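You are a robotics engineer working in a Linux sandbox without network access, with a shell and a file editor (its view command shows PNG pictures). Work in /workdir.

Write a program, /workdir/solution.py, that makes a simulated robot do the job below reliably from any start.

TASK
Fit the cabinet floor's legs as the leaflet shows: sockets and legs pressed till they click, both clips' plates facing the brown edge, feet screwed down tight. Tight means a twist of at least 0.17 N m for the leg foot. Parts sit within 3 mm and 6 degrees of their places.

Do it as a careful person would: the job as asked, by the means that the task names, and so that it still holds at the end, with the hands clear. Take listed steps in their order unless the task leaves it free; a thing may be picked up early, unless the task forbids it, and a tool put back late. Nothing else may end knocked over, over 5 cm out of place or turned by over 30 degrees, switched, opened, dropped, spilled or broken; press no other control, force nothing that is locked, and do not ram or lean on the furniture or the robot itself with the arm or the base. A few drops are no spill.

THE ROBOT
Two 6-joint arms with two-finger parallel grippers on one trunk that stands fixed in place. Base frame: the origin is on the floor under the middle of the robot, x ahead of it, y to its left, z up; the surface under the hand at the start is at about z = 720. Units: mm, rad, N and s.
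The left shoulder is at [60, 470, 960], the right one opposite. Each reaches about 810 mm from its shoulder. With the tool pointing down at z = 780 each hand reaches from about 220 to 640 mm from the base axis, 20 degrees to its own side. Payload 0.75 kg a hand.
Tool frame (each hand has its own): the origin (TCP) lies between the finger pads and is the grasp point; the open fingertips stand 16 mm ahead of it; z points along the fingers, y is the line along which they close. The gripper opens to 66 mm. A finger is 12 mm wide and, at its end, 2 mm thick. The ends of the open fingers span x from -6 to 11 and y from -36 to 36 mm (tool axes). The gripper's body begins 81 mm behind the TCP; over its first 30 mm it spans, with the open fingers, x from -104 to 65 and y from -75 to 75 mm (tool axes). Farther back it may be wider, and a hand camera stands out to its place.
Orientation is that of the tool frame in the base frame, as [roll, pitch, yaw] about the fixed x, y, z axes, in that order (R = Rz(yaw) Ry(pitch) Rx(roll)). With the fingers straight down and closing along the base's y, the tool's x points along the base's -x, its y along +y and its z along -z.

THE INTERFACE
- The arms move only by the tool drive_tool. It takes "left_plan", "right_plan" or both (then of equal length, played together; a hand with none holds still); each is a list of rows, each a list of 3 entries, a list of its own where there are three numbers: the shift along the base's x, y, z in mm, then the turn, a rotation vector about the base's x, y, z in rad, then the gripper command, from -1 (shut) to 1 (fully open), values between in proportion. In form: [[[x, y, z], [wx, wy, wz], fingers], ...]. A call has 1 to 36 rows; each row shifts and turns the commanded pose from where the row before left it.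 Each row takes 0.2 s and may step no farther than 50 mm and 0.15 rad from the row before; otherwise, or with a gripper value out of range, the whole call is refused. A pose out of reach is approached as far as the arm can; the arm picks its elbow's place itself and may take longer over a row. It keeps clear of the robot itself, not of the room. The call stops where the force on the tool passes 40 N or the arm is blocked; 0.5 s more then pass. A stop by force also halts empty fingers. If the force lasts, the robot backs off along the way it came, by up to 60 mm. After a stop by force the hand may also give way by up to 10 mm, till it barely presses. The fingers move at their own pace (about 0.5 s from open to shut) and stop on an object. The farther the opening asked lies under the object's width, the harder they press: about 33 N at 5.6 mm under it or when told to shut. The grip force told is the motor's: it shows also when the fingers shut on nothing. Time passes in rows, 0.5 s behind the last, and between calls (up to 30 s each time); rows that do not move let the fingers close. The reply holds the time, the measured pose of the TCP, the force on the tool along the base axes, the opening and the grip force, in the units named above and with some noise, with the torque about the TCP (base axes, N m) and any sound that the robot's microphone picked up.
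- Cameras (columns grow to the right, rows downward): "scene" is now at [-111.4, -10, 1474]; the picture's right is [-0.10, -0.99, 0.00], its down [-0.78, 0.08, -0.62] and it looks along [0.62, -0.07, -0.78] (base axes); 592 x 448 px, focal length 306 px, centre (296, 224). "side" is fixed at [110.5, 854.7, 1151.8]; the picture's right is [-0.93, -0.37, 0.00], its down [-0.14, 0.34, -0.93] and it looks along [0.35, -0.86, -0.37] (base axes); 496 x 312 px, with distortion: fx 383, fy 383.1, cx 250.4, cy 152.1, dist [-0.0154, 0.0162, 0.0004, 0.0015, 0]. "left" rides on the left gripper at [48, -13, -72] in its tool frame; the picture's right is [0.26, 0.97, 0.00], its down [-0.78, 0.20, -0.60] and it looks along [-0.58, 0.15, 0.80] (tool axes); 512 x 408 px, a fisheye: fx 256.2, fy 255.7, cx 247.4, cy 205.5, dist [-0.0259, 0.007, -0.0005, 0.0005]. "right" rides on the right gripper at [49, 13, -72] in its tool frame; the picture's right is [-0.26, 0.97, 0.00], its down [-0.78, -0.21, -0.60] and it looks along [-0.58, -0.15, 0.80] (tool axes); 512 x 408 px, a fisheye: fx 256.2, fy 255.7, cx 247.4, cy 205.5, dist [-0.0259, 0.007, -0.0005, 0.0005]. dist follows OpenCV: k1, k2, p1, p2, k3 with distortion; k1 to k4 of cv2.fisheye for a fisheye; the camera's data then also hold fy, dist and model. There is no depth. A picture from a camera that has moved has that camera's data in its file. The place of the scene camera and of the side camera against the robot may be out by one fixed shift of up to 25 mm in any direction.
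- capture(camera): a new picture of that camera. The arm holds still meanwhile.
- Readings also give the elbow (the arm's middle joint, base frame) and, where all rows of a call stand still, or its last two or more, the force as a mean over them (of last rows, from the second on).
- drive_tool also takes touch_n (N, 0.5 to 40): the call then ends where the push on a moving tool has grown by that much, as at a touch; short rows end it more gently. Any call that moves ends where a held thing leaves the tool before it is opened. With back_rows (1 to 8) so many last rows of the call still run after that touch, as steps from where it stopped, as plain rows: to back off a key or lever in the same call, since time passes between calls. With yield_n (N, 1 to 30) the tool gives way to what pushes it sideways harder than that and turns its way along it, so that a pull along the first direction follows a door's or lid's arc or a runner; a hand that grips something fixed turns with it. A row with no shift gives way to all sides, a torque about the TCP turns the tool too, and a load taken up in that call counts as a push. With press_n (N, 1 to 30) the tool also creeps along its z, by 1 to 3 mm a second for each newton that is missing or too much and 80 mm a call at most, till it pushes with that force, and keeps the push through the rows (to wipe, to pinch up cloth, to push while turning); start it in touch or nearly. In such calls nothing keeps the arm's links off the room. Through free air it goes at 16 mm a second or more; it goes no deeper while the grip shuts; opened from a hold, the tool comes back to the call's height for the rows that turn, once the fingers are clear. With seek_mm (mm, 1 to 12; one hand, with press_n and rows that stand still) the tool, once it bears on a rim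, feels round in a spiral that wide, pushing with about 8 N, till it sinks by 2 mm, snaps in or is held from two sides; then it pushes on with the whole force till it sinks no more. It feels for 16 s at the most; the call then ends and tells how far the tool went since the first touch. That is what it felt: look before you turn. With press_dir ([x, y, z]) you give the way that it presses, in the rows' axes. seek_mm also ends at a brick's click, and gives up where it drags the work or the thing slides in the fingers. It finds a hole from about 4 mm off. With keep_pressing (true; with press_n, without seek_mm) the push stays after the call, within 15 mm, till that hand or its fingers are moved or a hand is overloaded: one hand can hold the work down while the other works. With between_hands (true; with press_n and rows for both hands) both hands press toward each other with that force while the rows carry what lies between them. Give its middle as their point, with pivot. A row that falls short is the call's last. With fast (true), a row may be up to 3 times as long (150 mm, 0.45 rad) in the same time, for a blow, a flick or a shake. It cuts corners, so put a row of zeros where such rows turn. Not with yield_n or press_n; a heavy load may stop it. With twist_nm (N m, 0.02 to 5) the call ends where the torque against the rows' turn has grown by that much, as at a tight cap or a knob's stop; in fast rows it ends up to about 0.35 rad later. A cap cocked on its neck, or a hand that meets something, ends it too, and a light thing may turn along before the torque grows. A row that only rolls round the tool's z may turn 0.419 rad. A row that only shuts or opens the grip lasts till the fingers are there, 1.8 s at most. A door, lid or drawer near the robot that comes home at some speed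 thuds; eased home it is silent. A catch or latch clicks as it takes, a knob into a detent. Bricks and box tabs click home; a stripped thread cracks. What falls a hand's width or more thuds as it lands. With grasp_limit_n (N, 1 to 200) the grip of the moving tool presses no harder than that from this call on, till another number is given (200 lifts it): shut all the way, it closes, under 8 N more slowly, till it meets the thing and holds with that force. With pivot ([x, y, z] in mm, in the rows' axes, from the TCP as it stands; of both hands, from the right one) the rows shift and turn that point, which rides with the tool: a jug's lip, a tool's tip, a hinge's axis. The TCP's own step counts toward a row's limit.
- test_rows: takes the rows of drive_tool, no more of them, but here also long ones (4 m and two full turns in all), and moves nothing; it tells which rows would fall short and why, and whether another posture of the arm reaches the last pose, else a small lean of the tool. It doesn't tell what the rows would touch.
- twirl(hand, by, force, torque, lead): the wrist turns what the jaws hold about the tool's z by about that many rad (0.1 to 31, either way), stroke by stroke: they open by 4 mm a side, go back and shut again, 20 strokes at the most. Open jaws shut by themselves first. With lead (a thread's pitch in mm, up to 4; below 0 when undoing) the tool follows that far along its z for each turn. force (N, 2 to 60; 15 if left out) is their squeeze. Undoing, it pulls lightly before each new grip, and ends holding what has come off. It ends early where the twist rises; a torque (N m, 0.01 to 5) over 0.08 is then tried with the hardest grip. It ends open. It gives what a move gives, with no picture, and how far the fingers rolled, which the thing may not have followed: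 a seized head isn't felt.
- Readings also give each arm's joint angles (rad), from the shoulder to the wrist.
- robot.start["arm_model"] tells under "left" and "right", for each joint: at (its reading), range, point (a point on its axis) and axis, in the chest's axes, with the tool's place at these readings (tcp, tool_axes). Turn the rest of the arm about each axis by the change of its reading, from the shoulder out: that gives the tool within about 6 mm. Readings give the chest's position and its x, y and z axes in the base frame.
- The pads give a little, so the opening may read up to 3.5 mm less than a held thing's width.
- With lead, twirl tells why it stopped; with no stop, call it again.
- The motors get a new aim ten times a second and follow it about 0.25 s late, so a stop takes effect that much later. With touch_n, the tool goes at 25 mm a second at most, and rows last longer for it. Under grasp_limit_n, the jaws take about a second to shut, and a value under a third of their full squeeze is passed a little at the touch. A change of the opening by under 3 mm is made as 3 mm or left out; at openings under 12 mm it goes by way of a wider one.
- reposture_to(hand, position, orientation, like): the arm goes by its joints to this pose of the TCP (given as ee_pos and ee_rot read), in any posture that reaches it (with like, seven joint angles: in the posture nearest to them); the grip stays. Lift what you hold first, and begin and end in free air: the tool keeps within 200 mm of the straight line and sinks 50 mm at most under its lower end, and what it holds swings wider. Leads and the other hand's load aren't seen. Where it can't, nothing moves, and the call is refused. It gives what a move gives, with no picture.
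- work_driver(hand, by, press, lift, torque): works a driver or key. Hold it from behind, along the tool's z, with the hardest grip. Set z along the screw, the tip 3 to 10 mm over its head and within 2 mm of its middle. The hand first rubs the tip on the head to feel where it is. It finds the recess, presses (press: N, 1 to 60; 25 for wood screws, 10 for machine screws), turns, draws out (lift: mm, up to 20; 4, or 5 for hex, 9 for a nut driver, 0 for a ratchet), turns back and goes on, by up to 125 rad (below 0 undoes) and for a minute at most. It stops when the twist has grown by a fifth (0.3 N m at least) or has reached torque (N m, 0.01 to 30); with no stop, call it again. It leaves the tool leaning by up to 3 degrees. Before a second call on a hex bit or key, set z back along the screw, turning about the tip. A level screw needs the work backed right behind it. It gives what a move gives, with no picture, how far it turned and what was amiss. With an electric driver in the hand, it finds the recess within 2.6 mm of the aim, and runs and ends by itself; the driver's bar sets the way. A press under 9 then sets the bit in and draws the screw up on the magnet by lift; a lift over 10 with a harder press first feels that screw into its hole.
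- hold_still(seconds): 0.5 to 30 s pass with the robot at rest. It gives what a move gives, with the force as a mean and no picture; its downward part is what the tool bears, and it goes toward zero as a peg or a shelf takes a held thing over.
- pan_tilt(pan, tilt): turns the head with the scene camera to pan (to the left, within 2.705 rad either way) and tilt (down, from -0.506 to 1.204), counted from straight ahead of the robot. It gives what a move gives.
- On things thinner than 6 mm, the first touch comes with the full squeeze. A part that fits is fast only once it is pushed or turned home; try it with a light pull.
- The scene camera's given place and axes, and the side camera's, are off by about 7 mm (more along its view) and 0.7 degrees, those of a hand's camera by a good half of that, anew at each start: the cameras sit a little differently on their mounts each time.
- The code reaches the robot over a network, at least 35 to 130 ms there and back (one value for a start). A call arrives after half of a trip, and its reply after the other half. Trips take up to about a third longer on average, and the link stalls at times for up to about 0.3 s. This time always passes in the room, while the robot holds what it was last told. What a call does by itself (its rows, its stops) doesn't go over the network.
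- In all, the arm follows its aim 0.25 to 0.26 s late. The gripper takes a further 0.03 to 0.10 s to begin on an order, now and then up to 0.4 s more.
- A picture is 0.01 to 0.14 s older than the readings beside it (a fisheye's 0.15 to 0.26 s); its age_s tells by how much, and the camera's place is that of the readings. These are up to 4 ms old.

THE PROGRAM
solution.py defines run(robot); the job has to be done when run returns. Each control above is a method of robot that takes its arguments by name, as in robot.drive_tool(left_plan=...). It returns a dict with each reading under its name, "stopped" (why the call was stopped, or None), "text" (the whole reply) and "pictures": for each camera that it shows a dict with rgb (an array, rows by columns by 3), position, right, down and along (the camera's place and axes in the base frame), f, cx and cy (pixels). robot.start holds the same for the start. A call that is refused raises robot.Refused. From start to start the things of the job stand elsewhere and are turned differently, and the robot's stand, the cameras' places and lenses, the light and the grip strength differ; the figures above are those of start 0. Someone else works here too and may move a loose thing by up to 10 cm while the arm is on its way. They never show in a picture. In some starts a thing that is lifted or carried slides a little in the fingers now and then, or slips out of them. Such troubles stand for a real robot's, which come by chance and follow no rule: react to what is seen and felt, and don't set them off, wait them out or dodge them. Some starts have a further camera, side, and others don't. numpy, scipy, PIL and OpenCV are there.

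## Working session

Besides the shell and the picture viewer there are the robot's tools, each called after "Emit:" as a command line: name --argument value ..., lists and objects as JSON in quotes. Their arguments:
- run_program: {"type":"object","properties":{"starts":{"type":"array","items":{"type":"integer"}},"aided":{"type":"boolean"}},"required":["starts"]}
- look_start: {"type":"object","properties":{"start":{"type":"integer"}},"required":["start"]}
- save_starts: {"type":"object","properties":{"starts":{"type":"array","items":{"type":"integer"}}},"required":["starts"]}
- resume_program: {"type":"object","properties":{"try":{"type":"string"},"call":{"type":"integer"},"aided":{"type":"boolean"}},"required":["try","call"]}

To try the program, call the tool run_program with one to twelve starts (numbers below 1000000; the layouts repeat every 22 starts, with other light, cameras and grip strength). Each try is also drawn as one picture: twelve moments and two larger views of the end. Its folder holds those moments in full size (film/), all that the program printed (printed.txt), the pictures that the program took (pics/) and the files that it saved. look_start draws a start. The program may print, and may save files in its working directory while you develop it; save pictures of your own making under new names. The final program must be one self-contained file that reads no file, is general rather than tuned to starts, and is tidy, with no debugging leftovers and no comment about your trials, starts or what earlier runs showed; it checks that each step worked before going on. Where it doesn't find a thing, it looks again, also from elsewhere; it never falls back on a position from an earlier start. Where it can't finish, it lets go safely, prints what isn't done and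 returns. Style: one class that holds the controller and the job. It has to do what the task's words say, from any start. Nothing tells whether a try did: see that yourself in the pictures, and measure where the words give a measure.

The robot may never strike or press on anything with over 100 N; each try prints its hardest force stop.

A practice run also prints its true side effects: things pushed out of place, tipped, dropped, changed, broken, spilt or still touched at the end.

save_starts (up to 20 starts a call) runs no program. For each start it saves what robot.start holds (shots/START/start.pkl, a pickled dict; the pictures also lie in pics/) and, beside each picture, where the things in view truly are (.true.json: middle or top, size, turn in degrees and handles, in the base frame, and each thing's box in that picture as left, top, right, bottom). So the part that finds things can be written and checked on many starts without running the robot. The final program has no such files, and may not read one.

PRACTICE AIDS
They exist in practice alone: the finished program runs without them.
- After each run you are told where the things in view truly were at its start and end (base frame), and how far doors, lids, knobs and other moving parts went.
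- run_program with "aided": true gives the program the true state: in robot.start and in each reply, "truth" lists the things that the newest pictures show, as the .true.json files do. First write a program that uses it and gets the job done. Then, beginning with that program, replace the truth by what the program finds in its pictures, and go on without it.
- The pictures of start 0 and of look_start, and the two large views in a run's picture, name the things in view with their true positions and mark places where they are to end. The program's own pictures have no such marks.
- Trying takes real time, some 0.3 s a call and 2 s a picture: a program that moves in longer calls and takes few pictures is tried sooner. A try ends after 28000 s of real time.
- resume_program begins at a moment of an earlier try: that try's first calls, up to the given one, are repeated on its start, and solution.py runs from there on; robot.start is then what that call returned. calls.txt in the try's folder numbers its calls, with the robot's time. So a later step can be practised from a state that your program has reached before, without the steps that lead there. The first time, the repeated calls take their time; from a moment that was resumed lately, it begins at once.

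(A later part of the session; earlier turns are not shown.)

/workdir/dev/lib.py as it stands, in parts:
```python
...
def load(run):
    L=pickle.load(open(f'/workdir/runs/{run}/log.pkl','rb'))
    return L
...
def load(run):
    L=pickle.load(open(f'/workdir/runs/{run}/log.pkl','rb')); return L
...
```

```bash
cd /workdir; cat src/a_geom.py; cat dev/xtra.py; cat dev/mk.sh; cat dev/full.py; cat dev/wrap.py
```

```text
"""Fits a cabinet floor's legs: four sockets, four legs, two toe-kick clips and four feet.

Poses are 4 x 4 matrices in the base frame, lengths are in mm. A part's own frame has its z along
the part's axis, pointing up when the part is fitted.
"""
import heapq
from itertools import product
from types import SimpleNamespace as Record

import cv2
import numpy as np
from scipy.optimize import least_squares
from scipy.spatial.transform import Rotation

X, Y, Z = np.eye(3)
DEG = np.pi / 180
FLIP = np.diag([1., -1, -1, 1])


# ---------------------------------------------------------------- geometry

def altered(record, **changes):
    return Record(**{**vars(record), **changes})


def unit(v):
    v = np.asarray(v, float)
    return v / (np.linalg.norm(v, axis=-1, keepdims=True) + 1e-12)


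def norm(v):
    return np.linalg.norm(v, axis=-1)


def wrap(angle, period=2 * np.pi):
    return (angle + period / 2) % period - period / 2


def turn(vector):
    return cv2.Rodrigues(np.array(vector, float))[0]


def rotvec(matrix):
    return Rotation.from_matrix(matrix[:3, :3]).as_rotvec()


def angle_between(a, b):
    return np.arccos(np.clip(unit(a) @ unit(b), -1, 1))


def swing(a, b):
    """The least rotation that takes direction a to direction b."""
    return turn(unit(np.cross(a, b) + 1e-9 * X) * angle_between(a, b))


def pose(position=(0, 0, 0), axes=np.eye(3)):
    T = np.eye(4)
    T[:3, :3], T[:3, 3] = axes, position
    return T


def inverse(T):
    return pose(-T[:3, 3] @ T[:3, :3], T[:3, :3].T)


def apply(T, points):
    return np.asarray(points, float) @ T[:3, :3].T + T[:3, 3]


def shifted(T, by):
    return pose(by) @ T


def spun(angle):
    return pose(axes=turn(angle * Z))


def nudged(T, step):
    """T shifted by step[:3] and turned about its own origin by step[3:], in the outer axes."""
    return pose(T[:3, 3] + step[:3], turn(step[3:]) @ T[:3, :3])


def difference(A, B):
    """The step that nudges B to A."""
    return np.r_[A[:3, 3] - B[:3, 3], rotvec(A[:3, :3] @ B[:3, :3].T)]


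def heading_of(v):
    return np.arctan2(v[..., 1], v[..., 0])


def pointing(heading, lean):
    """Tool axes with the fingers leaning from straight down toward a heading, the camera below."""
    return turn(heading * Z) @ turn(-lean * Y) @ np.diag([-1., 1, -1])


# ---------------------------------------------------------------- the arms

UPPER_ARM, FOREARM, HAND = np.array([60., 0, 300]), 300., 199.7
JOINT_LOW = np.array([-2.93, -1.7, 0.15, -2.93, -1.7, -2.93])
JOINT_HIGH = np.array([2.93, 1.2, 2.99, 2.93, 2.08, 2.93])
LEAST_BEND = 34.5 * DEG  # of the elbow: the arm follows its aim poorly when it is nearly straight
PLAY = np.array([0.14, 0.68, 0.32, 0.1, 0.2, 0.12]) * DEG
STIFFNESS = np.array([80., 300, 280, 42, 105, 40]) * 1e3
FLANGE = np.array([[0, 0, 1.], [0, 1, 0], [-1, 0, 0]])


def chain(shoulder, q):
    """The tool's pose, and a point on each joint's axis with its direction."""
    waist = turn(q[0] * Z)
    upper = waist @ turn(q[1] * Y)
    fore = upper @ turn((q[2] - np.pi / 2) * Y)
    rolled = fore @ turn(q[3] * X)
    hand = rolled @ turn(q[4] * Y) @ turn(q[5] * X)
    elbow = shoulder + upper @ UPPER_ARM
    wrist = elbow + fore[:, 0] * FOREARM
    points = np.array([shoulder, shoulder, elbow, wrist, wrist, wrist])
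    axes = np.array([Z, upper[:, 1], upper[:, 1], fore[:, 0], rolled[:, 1], hand[:, 0]])
    return pose(wrist + hand[:, 0] * HAND, hand @ FLANGE), points, axes


def forward(shoulder, q):
    return chain(shoulder, q)[0]


def wrist_span(shoulder, T):
    return T[..., :3, 3] - HAND * T[..., :3, 2] - shoulder


def solve(shoulder, T):
    """Joint angles, elbow up and wrist bent down, for a tool pose or an array of them."""
    wrist, upper = wrist_span(shoulder, T), norm(UPPER_ARM)
    span = np.clip(norm(wrist), 50, upper + FOREARM - 1e-6)
    crank = np.arctan2(UPPER_ARM[0], UPPER_ARM[2])
    at_shoulder = np.arccos((upper ** 2 + span ** 2 - FOREARM ** 2) / (2 * upper * span))
    at_elbow = np.arccos((upper ** 2 + FOREARM ** 2 - span ** 2) / (2 * upper * FOREARM))
    q0 = heading_of(wrist)
    q1 = np.arctan2(norm(wrist[..., :2]), wrist[..., 2]) - at_shoulder - crank
    q2 = np.pi - at_elbow + crank
    along = np.stack([np.cos(q0) * np.sin(q1 + q2), np.sin(q0) * np.sin(q1 + q2), np.cos(q1 + q2)], -1)
    sideways = np.stack([-np.sin(q0), np.cos(q0), 0 * q0], -1)
    M = np.stack([along, sideways, np.cross(along, sideways)], -2) @ T[..., :3, :3] @ FLANGE.T
    return np.stack([q0, q1, q2, np.arctan2(M[..., 1, 0], -M[..., 2, 0]), np.arccos(np.clip(M[..., 0, 0], -1, 1)),
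                     np.arctan2(M[..., 0, 1], M[..., 0, 2])], -1)


def droop(shoulder, q):
    """How far the arm's weight bends each joint beyond its command."""
    T, points, _ = chain(shoulder, q)
    outward = np.array([np.cos(q[0]), np.sin(q[0]), 0])
    elbow, wrist, hand = (np.array([points[2], points[3], points[3] + 85 * T[:3, 2]]) - shoulder) @ outward
    about_shoulder = 9.81 * (0.4 * elbow + 0.35 * (elbow + wrist) + 0.8 * hand)
    about_elbow = 9.81 * (0.35 * (wrist - elbow) + 0.8 * (hand - elbow))
    return np.array([0, about_shoulder / 370e3, about_elbow / 420e3, 0, 0, 0])


def bend(shoulder, q, force, at):
    """How far the commands must lead the joints for the tool to exert a force at a point."""
    _, points, axes = chain(shoulder, q)
    return (np.cross(at - points, force) * axes).sum(1) / STIFFNESS


import sys,functools
VIEWS=[]; REAL=time.time()
def D(v): return np.asarray(v)*[1,1,1,57.3,57.3,57.3]
def pdesc(J,p):
    T=inverse(J.floor)@p.T
    return '%s(%.0f %.0f %.0f t%.0f h%.0f q%.1f k%.1f)'%(p.kind.name,*T[:3,3],angle_between(T[:3,2],Z)/DEG,heading_of(T[:,2] if abs(T[2,2])<.99 else T[:,0])/DEG,getattr(p,'quality',0),p.known)
def rdesc(J,r):
    if r is None: return None
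    G=r.grasp; W=r.goal@G
    return '%s cost %.1f %s lean %.0f%s op %.0f -> goal %s tilt %.0f tool head %.0f lean %.0f'%(r.arm.name,r.cost,'held' if r.part is r.arm.held else pdesc(J,r.part),angle_between(G[:3,2],-Z)/DEG,'' if G[2,0]<=1e-6 else 'hi',r.opening,np.round(apply(inverse(J.floor),r.goal[:3,3])),angle_between(r.goal[:3,2],Z)/DEG,heading_of(W[:,1])/DEG-90,angle_between(W[:3,2],-Z)/DEG)
def flat(o):
    if isinstance(o,Record):
        if any(o is k for k in KINDS): return ('K',o.name)
        return ('R',{k:flat(v) for k,v in vars(o).items()})
    if isinstance(o,list): return [flat(v) for v in o]
    return o
def unflat(o):
    if isinstance(o,tuple) and len(o)==2 and isinstance(o[0],str):
        return [k for k in KINDS if k.name==o[1]][0] if o[0]=='K' else Record(**{k:unflat(v) for k,v in o[1].items()})
    if isinstance(o,list): return [unflat(v) for v in o]
    return o
_fit=fit_pose; LAST=[None]; FITS=[]
def fit_pose(*a,**k): LAST[0]=_fit(*a,**k); FITS.append(LAST[0]); del FITS[:-40]; return LAST[0]
_pegs=sight_pegs
def sight_pegs(view,T):
    p=_pegs(view,T); say('  pegs spin %.1f doubt %.1f merit %.1f rival %.1f score %.2f'%(p.spin/DEG,p.doubt/DEG,p.merit,p.rival,p.fit.score),p.clear,np.round(p.fit.T[:3,3]-T[:3,3],1)); note(('socket',p.fit.T),('prior',T)); return p
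def note(*things):
    if VIEWS: VIEWS[-1][6].extend(things)
class Exp(LegFitter):
    depth=0
    def dump(s):
        pickle.dump(dict(floor=s.floor,leaflet=flat(s.leaflet),arms=flat(s.arms),places=[(p.filled,p.done) for p in s.places],loose=flat(s.loose),last_seen=s.last_seen),open('state%d.pkl'%(len(LOG)-1),'wb'))
        save(); pickle.dump((VIEWS,s.floor),open('views.pkl','wb'))
    def restore(s,d):
        s.floor=d['floor']; s.leaflet=unflat(d['leaflet']); s.loose=[Record(**{'looks':0,'leeway':0,**vars(p),'misses':p.misses or []}) for p in unflat(d['loose'])]; s.last_seen=d['last_seen']
        for a,v in zip(s.arms,unflat(d['arms'])): vars(a).update(vars(v))
        for a in s.arms:
            if a.held: a.held=Record(**{'firm':True,'looks':0,'leeway':0,'clicked':False,**vars(a.held)})
        for p,f in zip(s.places,d['places']): p.filled,p.done=f
        s.take_in(s.robot.start)
    def look(s,arm):
        v=LegFitter.look(s,arm); f=sys._getframe(1); names=[]
        while f and len(names)<2:
            if f.f_code.co_name not in names: names.append(f.f_code.co_name)
            f=f.f_back
        VIEWS.append((len(LOG)-1,arm.name,v.tool,v.T,arm.opening,'/'.join(names),[])); return v
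    def set_up(s):
        if 'STATES' in globals(): s.restore(min(STATES,key=lambda d:sum(norm(a.q-v.q) for a,v in zip(s.arms,unflat(d['arms']))))); return True
        ok=LegFitter.set_up(s); say('setup',ok,s.floor[:3,3],' '.join(pdesc(s,p) for p in s.loose)); return ok
    def advance(s,pl):
        s.dump(); say('== %s %d  real %.0f'%(pl.kind.name,pl.hole,time.time()-REAL),'held' if any(a.held for a in s.arms) else '')
        try: return LegFitter.advance(s,pl)
        except RuntimeError as e: say('SETBACK',e); raise
    def drive(s,arm,rows,**k):
        o=LegFitter.drive(s,arm,rows,**k)
        if o['stopped'] and 'torque grew' not in o['stopped'] or o.get('heard') not in (None,'snap'): say('  !!',arm.name,o['stopped'],o.get('heard'),arm.force)
        return o
    def take_stock(s,arm):
        old=[(p,p.T,p.kind) for p in s.loose]; v=LegFitter.take_stock(s,arm)
        ch=['-'+pdesc(s,p) for p,T,k in old if not s.is_loose(p)]+['+'+pdesc(s,p) for p in s.loose if not any(p is o[0] for o in old)]+['~'+pdesc(s,p) for p,T,k in old if s.is_loose(p) and (p.kind is not k or norm(p.T[:3,3]-T[:3,3])>6 or abs(p.T[:3,2]@T[:3,2])<.97)]
        note(*[(p.kind.name,p.T) for p in s.loose])
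        if ch and hasattr(s,'began'): say('  stock',' '.join(ch))
        return v
    def examine(s,part,attempt): say('  examine',pdesc(s,part),attempt); LegFitter.examine(s,part,attempt); say('  ->',pdesc(s,part))
    def search(s,*a,**k): say('  search'); LegFitter.search(s,*a,**k); say('  searched short',s.shortfall())
    def plan_next(s,pl):
        s.began=1; t=time.time(); r=LegFitter.plan_next(s,pl); say('  next %.1fs'%(time.time()-t),rdesc(s,r)); return r
    def put_down(s,r): say('  put',rdesc(s,r)); LegFitter.put_down(s,r)
    def pick(s,r):
        T=r.part.T; ok=LegFitter.pick(s,r); say('  pick',ok,'score %.2f'%LAST[0].score,D(difference(r.part.T,T)),r.arm.opening); return ok
    def check_hold(s,arm):
        T=arm.held.T; v=LegFitter.check_hold(s,arm); f=next((f for f in FITS if f.T is arm.held.T),LAST[0])
        say('  hold %.2f'%f.score,D(difference(arm.held.T,T))); note((arm.held.kind.name,v.tool@arm.held.T)); return v
    def locate_floor(s,v):
        F=s.floor; T=LegFitter.locate_floor(s,v); f=LAST[0]; c=v.tool[:3,3]*[1,1,0]+[0,0,750]
        say('  floor %.2f %d'%(f.score,f.count),apply(T@inverse(F),c)-c,rotvec(T@inverse(F))/DEG,'MOVED' if s.floor is not F else ''); note(('floor',T)); return T
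    def insert(s,pl,spin):
        W=s.floor@pl.local@spin@inverse(pl.arm.held.T); say('  insert head %.0f lean %.0f strain %.1f'%(heading_of(W[:,1])/DEG-90,angle_between(W[:3,2],-Z)/DEG,s.strain(pl.arm,W)))
        g=LegFitter.insert(s,pl,spin); say('  inserted',None if g is None else '%.1f'%(pl.kind.entry-s.height_over(pl.arm,g))); return g
    def settle(s,arm,goal,within,tries):
        n=len(LOG); f=arm.force; e=LegFitter.settle(s,arm,goal,within,tries)
        if e>2.5 or norm(arm.force-f)>9: say('  settle %.1f in %d'%(e,len(LOG)-n),'dF',arm.force-f)
        return e
    def align(s,pl,spin): s.seat=LegFitter.align(s,pl,spin); return s.seat
    def push(s,arm,axes,force):
        o=LegFitter.push(s,arm,axes,force); d=(s.tool(arm)@arm.held.T-s.seat)[:3,3]; say('  push',force,d,'F',arm.force,o.get('heard') or ''); return o
    def inspect(s,pl):
        d=LegFitter.inspect(s,pl); say('  inspect %.2f'%LAST[0].score,d,D(difference(LAST[0].T,s.floor@pl.local))); note((pl.kind.name,LAST[0].T)); return d
    def home_in(s,arm,goal,tip,*a,**k):
        n=len(LOG); e=LegFitter.home_in(s,arm,goal,tip,*a,**k); say('  home',len(LOG)-n,apply(s.tool(arm),tip)-apply(goal,tip),'%.1f'%(norm(difference(s.tool(arm),goal)[3:])/DEG),'el %.0f'%(arm.q[2]/DEG)); s.homed=goal,tip; return e
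    def sink(s,arm,by,rows):
        o=LegFitter.sink(s,arm,by,rows); goal,tip=s.homed; say('  sink',by,apply(s.tool(arm),tip)-apply(goal,tip)+2.5*Z,'F',arm.force); return o
    def feel_in(s,arm):
        LegFitter.feel_in(s,arm); goal,tip=s.homed; o=LOG[-1][2]; say('  seek',apply(s.tool(arm),tip)-apply(goal,tip)+2.5*Z,'F',arm.force,o.get('heard') or '',o.get('the %s tool went since the first touch'%arm.name))
    def orbit(s,arm,axis,hold,a,b,*x,**k):
        o=LegFitter.orbit(s,arm,axis,hold,a,b,*x,**k)
        if 'twist_nm' in k or 'step' in k:
            C=s.tool(arm)@inverse(hold); say('  stroke %.0f of %.0f lean %.0f'%(wrap(a-heading_of((inverse(axis)@C)[:,0])-1.5)/DEG+1.5/DEG,(a-b)/DEG,angle_between(hold[:3,2],-Z)/DEG),C[:3,3]-axis[:3,3],'tilt %.1f'%(angle_between(C[:3,2],axis[:3,2])/DEG),'F',arm.force,'Mz',o[arm.name+'_wrist_torque'][2],'op',arm.opening,'STOP' if o['stopped'] else '')
        return o
    def sight_foot(s,pl,foot):
        del FITS[:]; T,h=LegFitter.sight_foot(s,pl,foot); say('  foot height %.1f score %.2f'%(h,FITS[0].score),'shift',T[:3,3]-foot[:3,3]); note(('foot',T)); return T,h
    def sight_clip(s,pl):
        T,a=LegFitter.sight_clip(s,pl); say('  clip',None if a is None else '%.1f'%(a/DEG),T[:3,3],[ (t['centre'],t['yaw']) for t in s.robot.truth if ('clip' in t['name'] and norm(t['centre']-T[:3,3])<30) or 'floor' in t['name']]); note(('clip',T@spun(a or 0))); return T,a
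    def square_clip(s,pl): s.dump(); say('== square',pl.hole,'real %.0f'%(time.time()-REAL)); return LegFitter.square_clip(s,pl)
def run(robot):
    r=Proxy(robot); J=Exp(r)
    try: main(r,J)
    except Exception: traceback.print_exc(); say('CRASH',traceback.format_exc()[-600:])
    finally: J.dump()
#!/bin/bash
# mk.sh experiment.py [state.pkl ...]
cd /workdir
cat src/[a-z]_*.py dev/wrap.py dev/xtra.py dev/$1 > solution.py
shift
if [ -n "$1" ]; then python3 -c "
import sys
print('STATES=[pickle.loads(b) for b in %r]'%[open(f,'rb').read() for f in sys.argv[1:]])" "$@" >> solution.py; fi
python3 -m py_compile solution.py
def main(r,J):
    J.run()

import pickle,time,traceback
np.set_printoptions(precision=2, suppress=True, linewidth=170)
def say(*a):
    with open('out.txt','a') as f: print('[%d]'%(len(LOG)-1),*a,file=f)
LOG=[]
def _strip(o):
    o=dict(o)
    if o.get('pictures'): o['pictures']={c:{k:v for k,v in p.items() if k!='rgb'} for c,p in o['pictures'].items()}
    return o
class Proxy:
    def __init__(s,r): s.r=r; s.start=r.start; s.Refused=r.Refused; LOG.append(('start',{},_strip(r.start))); s.truth=r.start.get('truth',[])
    def __getattr__(s,name):
        def f(**kw):
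            if len(LOG)>1700: raise Exception('call cap')
            o=getattr(s.r,name)(**kw); LOG.append((name,kw,_strip(o)))
            if o.get('truth'): s.truth=o['truth']
            return o
        return f
def save(): pickle.dump(LOG,open('log.pkl','wb'))
def true_pose(t):
    return np.array(t['centre'],float)
def near(r,name,p): return min((t for t in r.truth if t['name']==name),key=lambda t:norm(np.array(t['centre'])[:2]-p[:2]))
def brief(t): return '%s %s yaw %g tilt %g z %s'%(t['name'],t['centre'],t['yaw'],t['tilt'],t['foot_top_z'])
```

```bash
cd /workdir; diff tmp/src_026/g_job.py src/g_job.py; cat dev/end1.py; python3 dev/end1.py 027; cat dev/st1.py; cat dev/st2.py
```

```text
26c26
<                 or self.room(self.obstacles(without=part), [goal, goal @ pose(-15 * Z)], route.opening).min() < -3):
---
>                 or self.room(self.obstacles(without=part), [goal, goal @ pose(-15 * Z)], route.opening).min() < -3 - part.leeway):
29d28
<         self.glide(arm, goal)
72d70
<         self.glide(arm, shifted(goal, 4 * Z))
261c259,262
<             arm.held.known *= kind is not SOCKET
---
>             if kind is SOCKET:
>                 arm.held.known = 0
>             elif kind is LEG and seat is not None:
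>                 self.note_open_end(arm.held, -0.8)  # only the closed end clicks
312d312
<         axis = self.tool(arm) @ inverse(spun(first) @ hold) if upright else foot
317a318
>         axis = self.tool(arm) @ inverse(spun(first) @ hold) if upright else foot
321,322c322,325
<         self.set_fingers(arm, 62)
<         self.orbit(arm, shifted(axis, -LEAD * angle * Z), hold, first - angle, first, rest=2)
---
>         arm.grip = 62
>         self.bear(arm, self.tool(arm), 0 * Z, axis[:3, 3])
>         axis = self.tool(arm) @ inverse(spun(first - angle) @ hold) if upright else shifted(axis, -LEAD * angle * Z)
>         self.orbit(arm, axis, hold, first - angle, first, rest=2)
import pickle,glob,sys,numpy as np,re
for d in sorted(glob.glob(f'runs/{sys.argv[1]}_start*/log.pkl')):
    L=pickle.load(open(d,'rb')); tr=[o['truth'] for n,k,o in L if o.get('truth') and any(t['name']=='cabinet floor' for t in o['truth'])]
    if not tr: continue
    f0=[t for t in tr[0] if t['name']=='cabinet floor'][0]; tr=tr[-1]; f=[t for t in tr if t['name']=='cabinet floor'][0]; s=''
    for x,y in((-1,1),(-1,-1),(1,1),(1,-1)):
        g=lambda n:[t for t in tr if t['name']==n and (t['centre'][0]-f['centre'][0])*x>0 and 100<(t['centre'][1]-f['centre'][1])*y<180 and t['centre'][2]>750]
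        so,fo,cl=g('leg socket'),g('leg foot'),g('toe-kick clip')
        s+=' | '+(('z%d t%d'%(so[0]['centre'][2]-750,so[0]['tilt'])) if so else '-')+((' f%+d%+d z%d'%(*np.subtract(fo[0]['centre'],so[0]['centre'])[:2],fo[0]['centre'][2]-750)) if fo and so else '')+((' c%+d'%(cl[0]['yaw']-f['yaw'])) if cl else '')
    print(d.split('/')[1],'floor %+d%+d %+d'%(*np.subtract(f['centre'],f0['centre'])[:2],f['yaw']-f0['yaw']),s)
027_start49 floor -7+0 +0  | z8 t1 f+1+2 z82 c+1 | z7 t0 f+0+0 z81 c-1 | z7 t1 f+0+2 z82 | z7 t1 f+0+0 z81
027_start50 floor -15-5 -2  | z8 t4 f+3+4 z82 c+1 | z7 t1 f+0+2 z81 c+1 | z7 t0 f+0+0 z81 | z7 t0 f+0+1 z81
027_start52 floor -10+3 -1  | z7 t1 f+0+1 z82 c+0 | z7 t1 f-1+1 z81 c+0 | z7 t1 f+0+2 z81 | z7 t0 f+0+0 z81
027_start53 floor +2-1 -1  | z7 t1 f+1+0 z81 c+2 | z7 t0 f+0+1 z81 c+2 | z7 t0 f+0+0 z81 | z7 t0 f+0+0 z81
027_start54 floor -4+2 +1  | z7 t1 f+1+1 z82 c-2 | z7 t0 f+0+0 z81 c-1 | z7 t1 f+0+1 z81 | z7 t1 f+0+1 z81
027_start56 floor -7+2 +1  | z7 t2 f+2+2 z82 c-1 | z8 t1 f-1+1 z82 c-1 | z7 t1 f+1+1 z81 | z7 t0 f+0+1 z81
027_start57 floor -6+1 +1  | z9 t4 f+3+4 z83 c+2 | z6 t0 f+0+0 z81 c+4 | z7 t1 f+0+1 z81 | z7 t0 f+0+0 z81
027_start58 floor -8-2 +0  | z8 t4 f+2+5 z83 c-1 | z7 t1 f-1-1 z82 c-2 | z7 t1 f+0-1 z81 | z7 t0 f+0+0 z81
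027_start60 floor -3-1 -1  | z7 t1 f+1-1 z81 c+1 | z7 t1 f+0+0 z82 c-2 | z7 t0 f+0+0 z81 | z7 t1 f+0+1 z81
027_start61 floor -6+1 +0  | z7 t1 f+1+2 z82 c+2 | z7 t1 f+0+2 z82 c-4 | z7 t0 f+0+0 z81 | z7 t0 f+0+0 z81
027_start64 floor -5+2 +1  | z8 t3 f+1+3 z82 c+0 | z6 t0 f+0+0 z81 c-2 | z7 t1 f+1+0 z81 | z7 t0 f+0+0 z81
027_start65 floor -8-1 +0  | z8 t3 f+0+3 z82 c+2 | z7 t1 f+0+2 z82 c-1 | z7 t0 f+0+0 z81 | z7 t1 f+0+1 z82
import re,sys,glob,numpy as np
R=[]
for f in sorted(glob.glob(f'runs/{sys.argv[1]}_start*/out.txt')):
    for l in open(f):
        m=re.match(r'\[(\d+)\]\s+stroke (-?\d+) of (-?\d+) lean (\d+) \[(.*?)\] tilt (\S+) F \[(.*?)\] Mz (\S+) op (\S+)',l)
        if m and int(m[3])>=40:
            d=np.array(m[5].split(),float); F=np.array(m[7].split(),float); R.append((f.split('/')[1],int(m[1]),int(m[2]),int(m[4]),*d,*F))
A=np.array([r[1:] for r in R],float); print(len(A))
for nm,sel in (('upright',A[:,2]<3),('lean',A[:,2]>=3)):
    B=A[sel]; print(nm,len(B))
    for k,n in zip(range(3,9),'dx dy dz Fx Fy Fz'.split()): print('  ',n,np.percentile(B[:,k],[0,2,10,50,90,98,100]).round(1))
for r in R:
    if r[6]>1.5 or r[9]<-7 or np.hypot(r[7],r[8])>7: print(r)
import pickle,glob,sys,numpy as np
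np.set_printoptions(precision=1,suppress=True,linewidth=200)
for d in sorted(glob.glob(f'runs/{sys.argv[1]}_start*/log.pkl')):
    L=pickle.load(open(d,'rb')); out=[]
    for i,(n,k,o) in enumerate(L):
        if 'twist_nm' in k and not o['stopped']:
            h='left' if 'left_plan' in k else 'right'
            if abs(abs(o[h+'_ee_rot'][0])-np.pi)>.12 or abs(o[h+'_ee_rot'][1])>.12 or i+2>=len(L): continue
            z=lambda j:L[j][2][h+'_ee_pos'][2]; c=lambda j:sum(r[0][2] for r in L[j][1][h+'_plan'])
            out.append('%+.0f/%+.0f'%(c(i+2),z(i+2)-z(i+1)))
    print(d.split('/')[1],' '.join(out))
```

```bash
cd /workdir; grep -n "== foot 0" runs/027_start57/out.txt | head; awk '/== foot 0/{f=1} f' runs/027_start57/out.txt | cut -c1-200 | head -90; cat dev/r3.py; for r in 024 026; do python3 dev/end1.py $r; done
```

```text
399:[695] == foot 0  real 2818 
402:[701] == foot 0  real 2830 held
410:[709] == foot 0  real 2860 held
[695] == foot 0  real 2818 
[695]   next 0.3s left cost 2.4 foot(-176 293 -13 t54 h163 q2.0 k0.0) lean 60hi op 66 -> goal [-68. 140.  81.] tilt 0 tool head -134 lean 60
[701]   pick True score 0.72 [ 0.59  0.45 -1.38 -0.13  4.44 -1.83] 48.3
[701] == foot 0  real 2830 held
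[701]   insert head -134 lean 60 strain 0.0
[704]   hold 0.67 [-0.11  0.18 -1.23  0.15 -0.34  0.26]
[704]   floor 0.74 242 [0.07 0.23 1.07] [-0.59  0.28  0.18] 
[707]   home 3 [0.16 0.11 0.59] 0.3 el 103
[708]   sink 7 [ 1.36 -2.3  -2.14] F [-1.3  0.9  3.5]
[709]   sink 3 [ 1.37 -1.99 -3.82] F [-3.1  0.5  4.3]
[709]   inserted 3.8
[709] == foot 0  real 2860 held
[714]   floor 0.76 150 [ 0.49 -0.55  0.56] [-0.46  0.61 -0.01] 
[714]   foot height 10.1 score 0.76 shift [ 1.13 -0.49  0.35]
[715]   home 1 [-0.21 -0.21  0.12] 0.6 el 104
[717]   stroke 180 of 180 lean 0 [-0.99  0.21 -1.68] tilt 0.4 F [-1.1  0.1  2.5] Mz 0.03 op 48.1 
[720]   floor 0.80 145 [ 0.35 -0.25 -0.27] [-0.58  0.42  0.02] 
[720]   foot height 9.5 score 0.74 shift [-0.68  0.89 -0.01]
[722]   stroke 179 of 180 lean 0 [ 1.52  1.21 -1.22] tilt 0.6 F [ 1.4 -0.4  0.7] Mz 0.05 op 48.1 
[725]   floor 0.79 172 [0.55 0.02 0.35] [-0.82  0.66  0.12] 
[725]   foot height 7.8 score 0.76 shift [0.56 1.15 0.44]
[727]   home 2 [-0.18 -0.63 -0.29] 0.2 el 104
[729]   stroke 179 of 180 lean 0 [-0.31  0.9  -0.8 ] tilt 0.0 F [ 3.1 -1.9  0.4] Mz 0.07 op 48.1 
[732]   floor 0.77 189 [-0.43  0.14  0.33] [-1.35  0.99  0.27] 
[732]   foot height 6.3 score 0.73 shift [-0.74  1.27 -0.07]
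[736]   home 4 [0.43 0.06 0.01] 0.4 el 104
[738]   stroke 178 of 180 lean 0 [-0.54  1.48 -0.37] tilt 0.5 F [ 0.1  0.1 -4. ] Mz 0.03 op 48.1 
[741]   floor 0.74 152 [-1.11  0.62  0.78] [-1.7   1.35  0.48] 
[741]   foot height 4.6 score 0.75 shift [-0.    1.13  0.37]
[744]   home 3 [-0.17 -0.57  0.84] 0.5 el 105
[746]   stroke 179 of 180 lean 0 [ 1.61  0.55 -0.75] tilt 0.8 F [ 2.  -0.8 -1.4] Mz 0.07 op 48.3 
[749]   floor 0.70 185 [-0.99  0.17  0.58] [-1.02  0.75  0.15] 
[749]   foot height 3.6 score 0.73 shift [ 0.77 -0.77  0.23]
[751]   home 2 [ 0.05 -0.32  0.68] 0.1 el 105
[753]   stroke 178 of 180 lean 0 [ 1.62  2.07 -0.46] tilt 0.6 F [ 2.3 -0.3 -0.5] Mz 0.09 op 48.2 
[756]   floor 0.72 190 [-1.15  0.55  1.72] [-2.11  2.2   0.81] MOVED
[756]   foot height 1.2 score 0.72 shift [0.47 1.07 0.05]
[759]   home 3 [ 0.47 -0.43  1.1 ] 0.3 el 104
[762]   stroke 177 of 180 lean 0 [ 2.85  0.32 -0.13] tilt 1.1 F [ 0.4 -0.2 -3.3] Mz 0.32 op 48.3 
[765]   floor 0.65 196 [-0.02 -0.59  1.67] [-1.3   1.53 -0.44] 
[765]   foot height 0.1 score 0.73 shift [ 0.79 -0.82  0.45]
[769]   home 4 [-0.15 -0.09  0.31] 0.3 el 104
[771]   stroke 4 of 180 lean 0 [-0.11 -0.02  0.  ] tilt 0.1 F [-0.1 -1.2  2.5] Mz -0.22 op 48.6 STOP
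[774]   floor 0.65 186 [ 0.06 -0.48  1.8 ] [-1.13  1.26 -0.48] 
[774]   foot height -0.3 score 0.72 shift [-0.31  0.26 -0.15]
[776]   stroke 3 of 180 lean 0 [-0.09 -0.06 -0.  ] tilt 0.1 F [ 1.2 -0.7  0.1] Mz -0.22 op 48.1 STOP
[779]   floor 0.68 195 [ 0.2  -0.58  1.71] [-0.87  1.13 -0.55] MOVED
[779]   foot height -0.3 score 0.71 shift [-0.09 -0.43 -0.01]
[781] == square 1 real 3277
[784]   floor 0.71 352 [-0.82 -0.79 -0.02] [ 0.12 -0.12  0.24] 
[784]   clip 1.7 [392.39 -47.33 781.77] [([387.0, -51.0, 781.0], -85.0), ([454.0, 91.0, 741.0], -89.0)]
[784] == square 0 real 3286
[787]   floor 0.46 305 [ 0.56  0.57 -1.81] [-0.28 -0.45 -0.13] 
[787]   clip None [386.77 233.83 780.4 ] [([384.0, 232.0, 784.0], -87.0), ([454.0, 91.0, 741.0], -89.0)]
import pickle,sys,numpy as np
L=pickle.load(open(f'/workdir/runs/{sys.argv[1]}/log.pkl','rb')); a,b=int(sys.argv[2]),int(sys.argv[3]); last=None
for i,(n,k,o) in enumerate(L):
    if not a<=i<=b or not o.get('truth') or 'time_s' not in o: continue
    tr=o['truth']; fl=[t for t in tr if t['name']=='cabinet floor']
    s=(str(fl[0]['centre'][:2])+' %g'%fl[0]['yaw'] if fl else '')+' | '+' | '.join('%s y%g t%g'%(t['centre'],t['yaw'],t['tilt']) for t in tr if any(w in t['name'] for w in sys.argv[4].split(',')))
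    if s!=last: print(i,o['time_s'],s.replace('.0',''))
    last=s
024_start11 floor -3-2 +0  | z7 t0 f+0+0 z81 c+0 | z7 t0 f-1-1 z81 c+2 | z7 t0 f+0+0 z81 | z7 t0 f+0+1 z81
024_start13 floor -12-1 +0  | z7 t2 f-2-1 z82 c+2 | z7 t0 f+0+0 z81 c-2 | z7 t0 f+0+1 z81 | z7 t0 f+0+0 z81
024_start14 floor -2+1 +1  | z6 t0 c+6 | z7 t1 f+0-1 z82 c+0 | z7 t0 f+0-1 z81 | z7 t1 f+0+1 z81
024_start15 floor -4-2 -1  | z7 t0 f+0+0 z81 c+2 | z7 t1 f+0-1 z82 c-1 | z7 t0 f+0+0 z82 | z7 t0 f+0+0 z81
024_start16 floor -4+2 +1  | z7 t1 f+0-1 z82 c+1 | z7 t0 f+0+0 z81 c-2 | z7 t0 f+0+1 z81 | z7 t1 f+0+1 z81
024_start17 floor -5-7 -2  | z7 t1 f+1+1 z81 c-2 | z7 t0 f+0+0 z81 c-3 | z7 t0 f+0+1 z81 | z7 t0 f+0+1 z81
024_start18 floor -9+0 +1  | z7 t1 f+0+2 z82 c-1 | z7 t0 f+0-1 z81 c+0 | z7 t1 f+1+1 z81 | z7 t0 f+0+1 z81
024_start19 floor -19-8 -1  | z7 t1 f-2-1 z82 c-1 | z7 t1 f+0-1 z81 c-1 | z7 t1 f-1-1 z82 | z7 t0 f+0+0 z81
024_start20 floor -14-4 -2  | z6 t0 c+0 | z7 t1 f+0-1 z81 c+8 | z7 t1 f+1+1 z82 | z26 t103 f+51-51 z10
024_start21 floor -3-2 +1  | z8 t3 f+3+2 z82 c+2 | z7 t1 f+0+2 z81 c+0 | z7 t0 f+1-1 z81 | z7 t1 f+0+1 z81
024_start23 floor -7-2 +0  | z7 t0 f+0+0 z81 c+1 | z7 t0 f+0+0 z81 c+0 | z7 t1 f+0-1 z81 | z7 t0 f+0+0 z81
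024_start8 floor +3-3 -2  | z6 t0 c+8 | z7 t0 f+0+0 z81 c+3 | z9 t4 f+1+6 z91 | z7 t0 f+0+0 z81
026_start22 floor -6-1 -1  | z7 t1 f+0+2 z82 c+0 | z7 t0 f+0+0 z81 c-1 | z7 t0 f+1+0 z81 | z7 t0 f+0+0 z81
026_start24 floor -2+0 +1  | z7 t1 f-1+1 z81 c+0 | z7 t0 f+0-1 z81 c-1 | z7 t1 f+0-1 z81 | z7 t1 f+0+0 z81
026_start25 floor -1+0 +0  | z7 t0 f+0+0 z81 c+2 | z7 t0 f+0+1 z81 c-1 | z7 t1 f+0+2 z81 | z7 t0 f+0+0 z81
026_start26 floor -5+1 +0  | z7 t1 f+2+1 z82 c+0 | z7 t0 f+0+1 z81 c-2 | z7 t1 f+0-1 z81 | z7 t0 f+0+0 z81
026_start27 floor +1-1 +0  | z7 t0 | z6 t0 c+0 | z7 t0 | z7 t1
026_start28 floor -7+0 +2  | z7 t1 f-1+0 z81 c+0 | z7 t1 f+1+0 z81 c+0 | z8 t2 f+0+2 z82 | z7 t0 f+0+1 z81
026_start29 floor -5+1 +1  | z7 t1 f+0+0 z81 c-1 | z7 t0 f+0+0 z81 c-2 | z7 t0 f+0+0 z81 | z7 t0 f+0+0 z81
026_start30 floor -5+6 +0  | z7 t1 f-1-1 z82 c+0 | z7 t1 f+0-1 z81 c+0 | z7 t0 f+0+1 z81 | z7 t0 f+0+0 z81
026_start31 floor -5+0 +0  | z7 t1 f-1+0 z82 c-1 | z7 t0 f+0+0 z81 c+0 | z7 t0 f+0+0 z81 | z7 t0 f+0+0 z81
026_start32 floor +4+1 +1  | z7 t0 | z6 t0 | z7 t1 | z7 t1
026_start34 floor +0+0 -1  | z7 t0 f+1+0 z81 c+1 | z7 t1 f+0-1 z81 c-1 | z7 t1 f+0+2 z82 | z7 t1 f+0+1 z81
026_start42 floor -3-2 +1  | z7 t0 f+0-1 z82 c+0 | z7 t1 f+0+0 z81 c+0 | z7 t0 f+0+0 z81 | z7 t0 f+0+0 z81
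```

```bash
cd /workdir; python3 - <<'E'
import pickle,numpy as np
L=pickle.load(open('runs/027_start57/log.pkl','rb'))
last=None
for i in range(705,782):
    n,k,o=L[i]
    if not o.get('truth') or 'left_ee_pos' not in o: 
        continue
    tr=o['truth']; fl=[t for t in tr if t['name']=='cabinet floor']
    th=[t for t in tr if t['name']!='cabinet floor' and abs(t['centre'][0]-386)<25 and abs(t['centre'][1]-232)<25]
    s=(str(fl[0]['centre'])+'t%g'%fl[0]['tilt'] if fl else '')+' '+' | '.join('%s %s t%g'%(t['name'][-4:],t['centre'],t['tilt']) for t in th)
    print(i,n[:5],[x for x in k if 'plan' not in x],np.round(o['left_ee_pos'],1),np.round(o['left_ft_force'],1),np.round(o['left_wrist_torque'],2),o['left_opening'],s.replace('.0','') if s!=last else ''); last=s
E
```

```text
705 drive [] [383.3 223.  856.5] [-1.   2.1  0.7] [0.03 0.01 0.06] 48.3 [455, 91, 741]t0 clip [383, 230, 781] t0 | cket [390, 230, 756] t0 |  leg [390, 230, 793] t0 | foot [389, 232, 849] t1
706 drive [] [383.  223.4 855.7] [-1.   1.4  1. ] [ 0.09 -0.02  0.08] 48.3 [455, 91, 741]t0 clip [383, 230, 781] t0 | cket [390, 230, 756] t0 |  leg [390, 230, 793] t0 | foot [389, 232, 848] t1
707 drive [] [383.6 222.6 856.6] [-1.3  1.9  0.6] [0.01 0.   0.03] 48.3 [455, 91, 741]t0 clip [383, 230, 781] t0 | cket [390, 230, 756] t0 |  leg [390, 230, 793] t0 | foot [389, 231, 849] t0
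708 drive [] [384.7 220.5 851.4] [-1.3  0.9  3.5] [0.03 0.02 0.07] 48.3 [455, 91, 741]t0 clip [383, 230, 781] t0 | cket [390, 230, 756] t0 |  leg [390, 230, 793] t0 | foot [391, 229, 843] t1
709 drive [] [384.8 220.7 849.7] [-3.1  0.5  4.3] [0.12 0.23 0.09] 48.3 [455, 91, 741]t0 clip [384, 229, 782] t0 | cket [390, 230, 757] t0 |  leg [390, 230, 793] t0 | foot [390, 230, 842] t0
710 drive [] [384.8 220.7 849.7] [-0.2  0.9  0.5] [-0.03 -0.02 -0.03] 66.0 [455, 91, 741]t0 clip [384, 229, 782] t1 | cket [390, 230, 757] t1 |  leg [390, 230, 793] t1 | foot [390, 229, 842] t1
711 drive [] [363.9 200.4 868.4] [ 0.4  0.5 -2. ] [-0.05 -0.04 -0.08] 66.0 
712 drive [] [389.5 228.3 892.9] [-0.4  0.2  0.7] [0.   0.08 0.01] 66.0 
713 drive [] [389.1 227.2 855.9] [ 0.  -0.4  1.5] [0.07 0.05 0.01] 66.0 
715 drive [] [390.3 227.4 856.8] [ 1.2 -0.2  1.2] [0.03 0.03 0.02] 66.0 
716 drive ['grasp_limit_n'] [390.3 228.2 856.1] [-0.2 -0.1  6. ] [0.17 0.17 0.01] 48.1 [455, 91, 741]t0 clip [384, 229, 782] t0 | cket [390, 230, 757] t0 |  leg [390, 230, 793] t0 | foot [390, 230, 842] t0
717 drive ['twist_nm'] [389.4 228.5 854.4] [-1.1  0.1  2.5] [-0.02 -0.02  0.03] 48.1 [455, 91, 741]t0 clip [384, 230, 782] t0 | cket [390, 230, 757] t0 |  leg [390, 230, 793] t0 | foot [390, 231, 840] t0
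718 drive [] [388.3 229.5 854. ] [-0.5 -0.2 -0.9] [0.05 0.06 0.01] 62.1 
719 drive [] [389.4 229.2 853.6] [ 2.5 -1.5 -1. ] [ 0.05  0.06 -0.04] 62.1 
721 drive ['grasp_limit_n'] [389.1 229.  853.6] [ 2.2 -1.   0.3] [0.15 0.07 0.01] 48.1 [455, 91, 741]t0 clip [383, 230, 782] t1 | cket [390, 230, 757] t1 |  leg [389, 231, 793] t1 | foot [389, 231, 840] t1
722 drive ['twist_nm'] [390.5 230.3 852.4] [ 1.4 -0.4  0.7] [-0.16 -0.36  0.05] 48.1 [455, 91, 741]t0 clip [384, 230, 782] t1 | cket [390, 230, 757] t1 |  leg [390, 231, 793] t1 | foot [390, 232, 839] t1
723 drive [] [388.1 231.  852.3] [-0.3 -0.6 -1. ] [-0.04 -0.05  0.02] 62.1 
724 drive [] [388.1 232.  851. ] [ 2.8 -1.5 -0.1] [0.02 0.08 0.04] 62.1 
726 drive [] [386.6 230.3 856.2] [-0.3 -1.3  2.1] [0.08 0.06 0.01] 62.1 
727 drive [] [390.3 229.2 853.8] [ 0.8 -0.9  2. ] [ 0.05  0.05 -0.03] 62.1 
728 drive ['grasp_limit_n'] [389.8 230.6 852.1] [-0.1  0.2  6.3] [ 0.1   0.13 -0.02] 48.1 [455, 91, 741]t0 clip [384, 230, 782] t1 | cket [390, 230, 757] t1 |  leg [390, 231, 793] t1 | foot [389, 232, 839] t1
729 drive ['twist_nm'] [389.5 231.5 851.3] [ 3.1 -1.9  0.4] [-0.29 -0.49  0.07] 48.1 [455, 91, 741]t0 clip [383, 231, 782] t2 | cket [389, 230, 757] t2 |  leg [390, 232, 793] t2 | foot [390, 233, 838] t2
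730 drive [] [386.8 231.5 851.6] [ 2.  -0.6 -0.2] [0.02 0.06 0.03] 62.1 [455, 91, 741]t0 clip [383, 231, 782] t2 | cket [389, 230, 757] t2 |  leg [389, 232, 793] t2 | foot [389, 233, 838] t2
731 drive [] [385.2 230.8 851.4] [ 2.  -1.7 -0.6] [ 0.02 -0.02 -0.02] 62.1 
733 drive [] [389.9 229.7 857.4] [0.  0.1 1.8] [ 0.05  0.02 -0.01] 62.1 
734 drive [] [389.1 230.5 852.6] [0.1 0.2 0.8] [0.05 0.08 0.01] 62.1 
735 drive [] [389.8 232.3 853.4] [-0.1  0.2  1. ] [0.01 0.06 0.01] 62.1 
736 drive [] [390.3 231.3 852.5] [-0.7  0.2  2.2] [0.06 0.06 0.02] 62.1 
737 drive ['grasp_limit_n'] [390.4 231.4 852.3] [ 1.  -0.9  6.2] [-0.08  0.08  0.03] 48.1 [455, 91, 741]t0 clip [383, 231, 782] t2 | cket [389, 230, 757] t2 |  leg [390, 232, 793] t2 | foot [390, 233, 838] t2
738 drive ['twist_nm'] [390.  232.9 851.9] [ 0.1  0.1 -4. ] [-0.2  -0.35  0.03] 48.1 [454, 91, 741]t0 clip [383, 231, 783] t3 | cket [389, 231, 758] t3 |  leg [389, 232, 794] t3 | foot [390, 234, 837] t3
739 drive [] [389.  233.9 852.6] [-1.5  0.2 -1.7] [-0.05 -0.04  0.02] 62.1 
740 drive [] [388.3 232.3 855.3] [-0.6 -0.4 -0.7] [ 0.07 -0.01 -0.04] 62.1 
742 drive [] [392.1 231.7 853.3] [-0.4  0.2  0.8] [-0.05 -0.11  0.  ] 62.1 
743 drive [] [391.1 232.8 852.5] [ 1.1 -0.1  1. ] [-0.01 -0.04 -0.02] 62.1 
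744 drive [] [389.8 232.  852.2] [-0.3  0.   1.9] [0.08 0.03 0.01] 62.1 
745 drive ['grasp_limit_n'] [390.1 232.6 851.6] [ 0.5 -0.9  5.5] [-0.05  0.04  0.01] 48.3 
746 drive ['twist_nm'] [391.9 233.1 850.8] [ 2.  -0.8 -1.4] [-0.13 -0.28  0.07] 48.3 [454, 91, 741]t0 clip [383, 231, 783] t3 | cket [389, 231, 758] t3 |  leg [390, 232, 794] t3 | foot [392, 234, 835] t3
747 drive [] [390.4 233.5 851. ] [-0.1  0.1 -0.9] [-0.02  0.    0.02] 62.3 [454, 91, 741]t0 clip [383, 231, 783] t3 | cket [389, 231, 758] t3 |  leg [390, 232, 794] t3 | foot [391, 234, 835] t3
748 drive [] [390.7 232.3 852.8] [ 0.   0.  -0.7] [0.07 0.02 0.01] 62.3 
750 drive [] [390.1 229.7 851.9] [0.1 0.1 0.8] [-0.01  0.   -0.01] 62.3 
751 drive [] [390.6 231.2 850.8] [-0.5 -0.4  0.7] [-0.02 -0.01  0.05] 62.3 
752 drive ['grasp_limit_n'] [390.1 232.  849. ] [-1.   0.2  5.2] [0.07 0.08 0.01] 48.3 [454, 91, 741]t0 clip [383, 232, 783] t3 | cket [389, 231, 758] t3 |  leg [389, 233, 794] t3 | foot [390, 235, 835] t3
753 drive ['twist_nm'] [391.9 234.1 848.5] [ 2.3 -0.3 -0.5] [-0.18 -0.29  0.09] 48.2 [454, 91, 741]t0 clip [383, 232, 783] t4 | cket [388, 231, 758] t4 |  leg [390, 233, 794] t4 | foot [391, 235, 834] t4
754 drive [] [388.9 232.5 849.3] [ 0.7 -0.2  0.2] [0.05 0.1  0.04] 62.1 
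755 drive [] [387.1 229.5 850.8] [-0.3  0.9 -0.7] [-0.07 -0.02  0.02] 62.1 
757 drive [] [391.8 231.4 850.5] [-0.4  0.4  0.8] [ 0.04 -0.04 -0.03] 62.1 
758 drive [] [392.3 232.2 850.3] [-0.3  0.7  1. ] [-0.04  0.03  0.  ] 62.1 
759 drive [] [391.9 232.6 849.7] [-0.2  0.6  1. ] [0.04 0.06 0.02] 62.1 
760 drive ['grasp_limit_n'] [390.7 233.2 847.7] [-1.6  0.2  5.6] [ 0.13  0.09 -0.03] 48.4 [454, 91, 741]t0 clip [383, 232, 783] t3 | cket [388, 231, 758] t3 |  leg [389, 233, 794] t3 | foot [390, 235, 834] t3
761 drive ['twist_nm'] [391.3 235.  847.4] [-0.4  0.7 -2.5] [ 0.28 -0.22  0.04] 48.3 [454, 91, 741]t0 clip [383, 232, 783] t4 | cket [388, 231, 758] t4 |  leg [390, 233, 794] t4 | foot [391, 236, 833] t4
762 drive ['twist_nm'] [393.8 233.4 847.5] [ 0.4 -0.2 -3.3] [-0.18 -0.32  0.32] 48.3 [454, 91, 741]t0 clip [384, 232, 784] t5 | cket [389, 231, 759] t5 |  leg [391, 233, 795] t5 | foot [393, 235, 833] t5
763 drive [] [391.8 232.7 847.5] [ 0.9  0.9 -1.5] [-0.05 -0.04  0.  ] 62.3 [454, 91, 741]t0 clip [384, 232, 784] t4 | cket [389, 231, 759] t4 |  leg [391, 233, 795] t4 | foot [393, 235, 833] t4
764 drive [] [391.  229.5 850.1] [ 1.   0.1 -0.8] [0.04 0.1  0.  ] 62.3 
766 drive [] [391.8 230.4 849.8] [ 0.1 -0.1  1.8] [0.04 0.04 0.03] 62.3 
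767 drive [] [391.8 231.2 848. ] [ 1.2 -0.9  1.5] [ 0.    0.05 -0.02] 62.3 
768 drive [] [392.3 232.8 847.4] [-0.7 -0.3  0.6] [-0.02 -0.05 -0.04] 62.3 
769 drive [] [391.9 231.8 847.9] [-1.  -0.1  1.1] [ 0.04 -0.02 -0.04] 62.3 
770 drive ['grasp_limit_n'] [392.1 232.3 847.7] [ 0.  -0.3  6.3] [0.02 0.14 0.  ] 48.6 [454, 91, 741]t0 clip [384, 232, 784] t4 | cket [389, 231, 759] t4 |  leg [391, 233, 795] t4 | foot [392, 235, 833] t4
771 drive ['twist_nm'] [392.  232.3 847.7] [-0.1 -1.2  2.5] [-0.05  0.02 -0.22] 48.6 [454, 91, 741]t0 clip [384, 232, 784] t4 | cket [389, 231, 759] t4 |  leg [391, 233, 795] t4 | foot [393, 235, 833] t4
772 drive [] [392.2 232.6 847.8] [ 0.  -0.5  0. ] [0.   0.05 0.01] 61.6 [454, 91, 741]t0 clip [384, 232, 784] t4 | cket [389, 231, 759] t4 |  leg [391, 233, 795] t4 | foot [392, 235, 833] t4
773 drive [] [391.7 232.1 847.8] [ 1.6 -0.7 -0.5] [0.02 0.04 0.01] 61.6 
775 drive ['grasp_limit_n'] [391.9 232.4 847.8] [-0.4  0.6  1. ] [0.01 0.07 0.  ] 48.1 [454, 91, 741]t0 clip [384, 232, 784] t4 | cket [389, 231, 759] t4 |  leg [390, 233, 795] t4 | foot [392, 235, 833] t4
776 drive ['twist_nm'] [391.8 232.3 847.8] [ 1.2 -0.7  0.1] [-0.14 -0.02 -0.22] 48.1 
777 drive [] [391.1 232.5 847.8] [-0.8  1.1 -0.5] [-0.06 -0.07 -0.02] 62.1 
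778 drive [] [391.8 232.2 847.7] [ 0.   0.7 -0.1] [0.04 0.07 0.02] 62.1 
780 drive [] [391.9 232.4 847.7] [ 1.3 -0.8 -0.3] [-0.02  0.03  0.  ] 66.0 
781 drive [] [392.2 235.2 890.7] [ 0.6  0.2 -1.7] [-0.02 -0.06  0.  ] 66.0 
```

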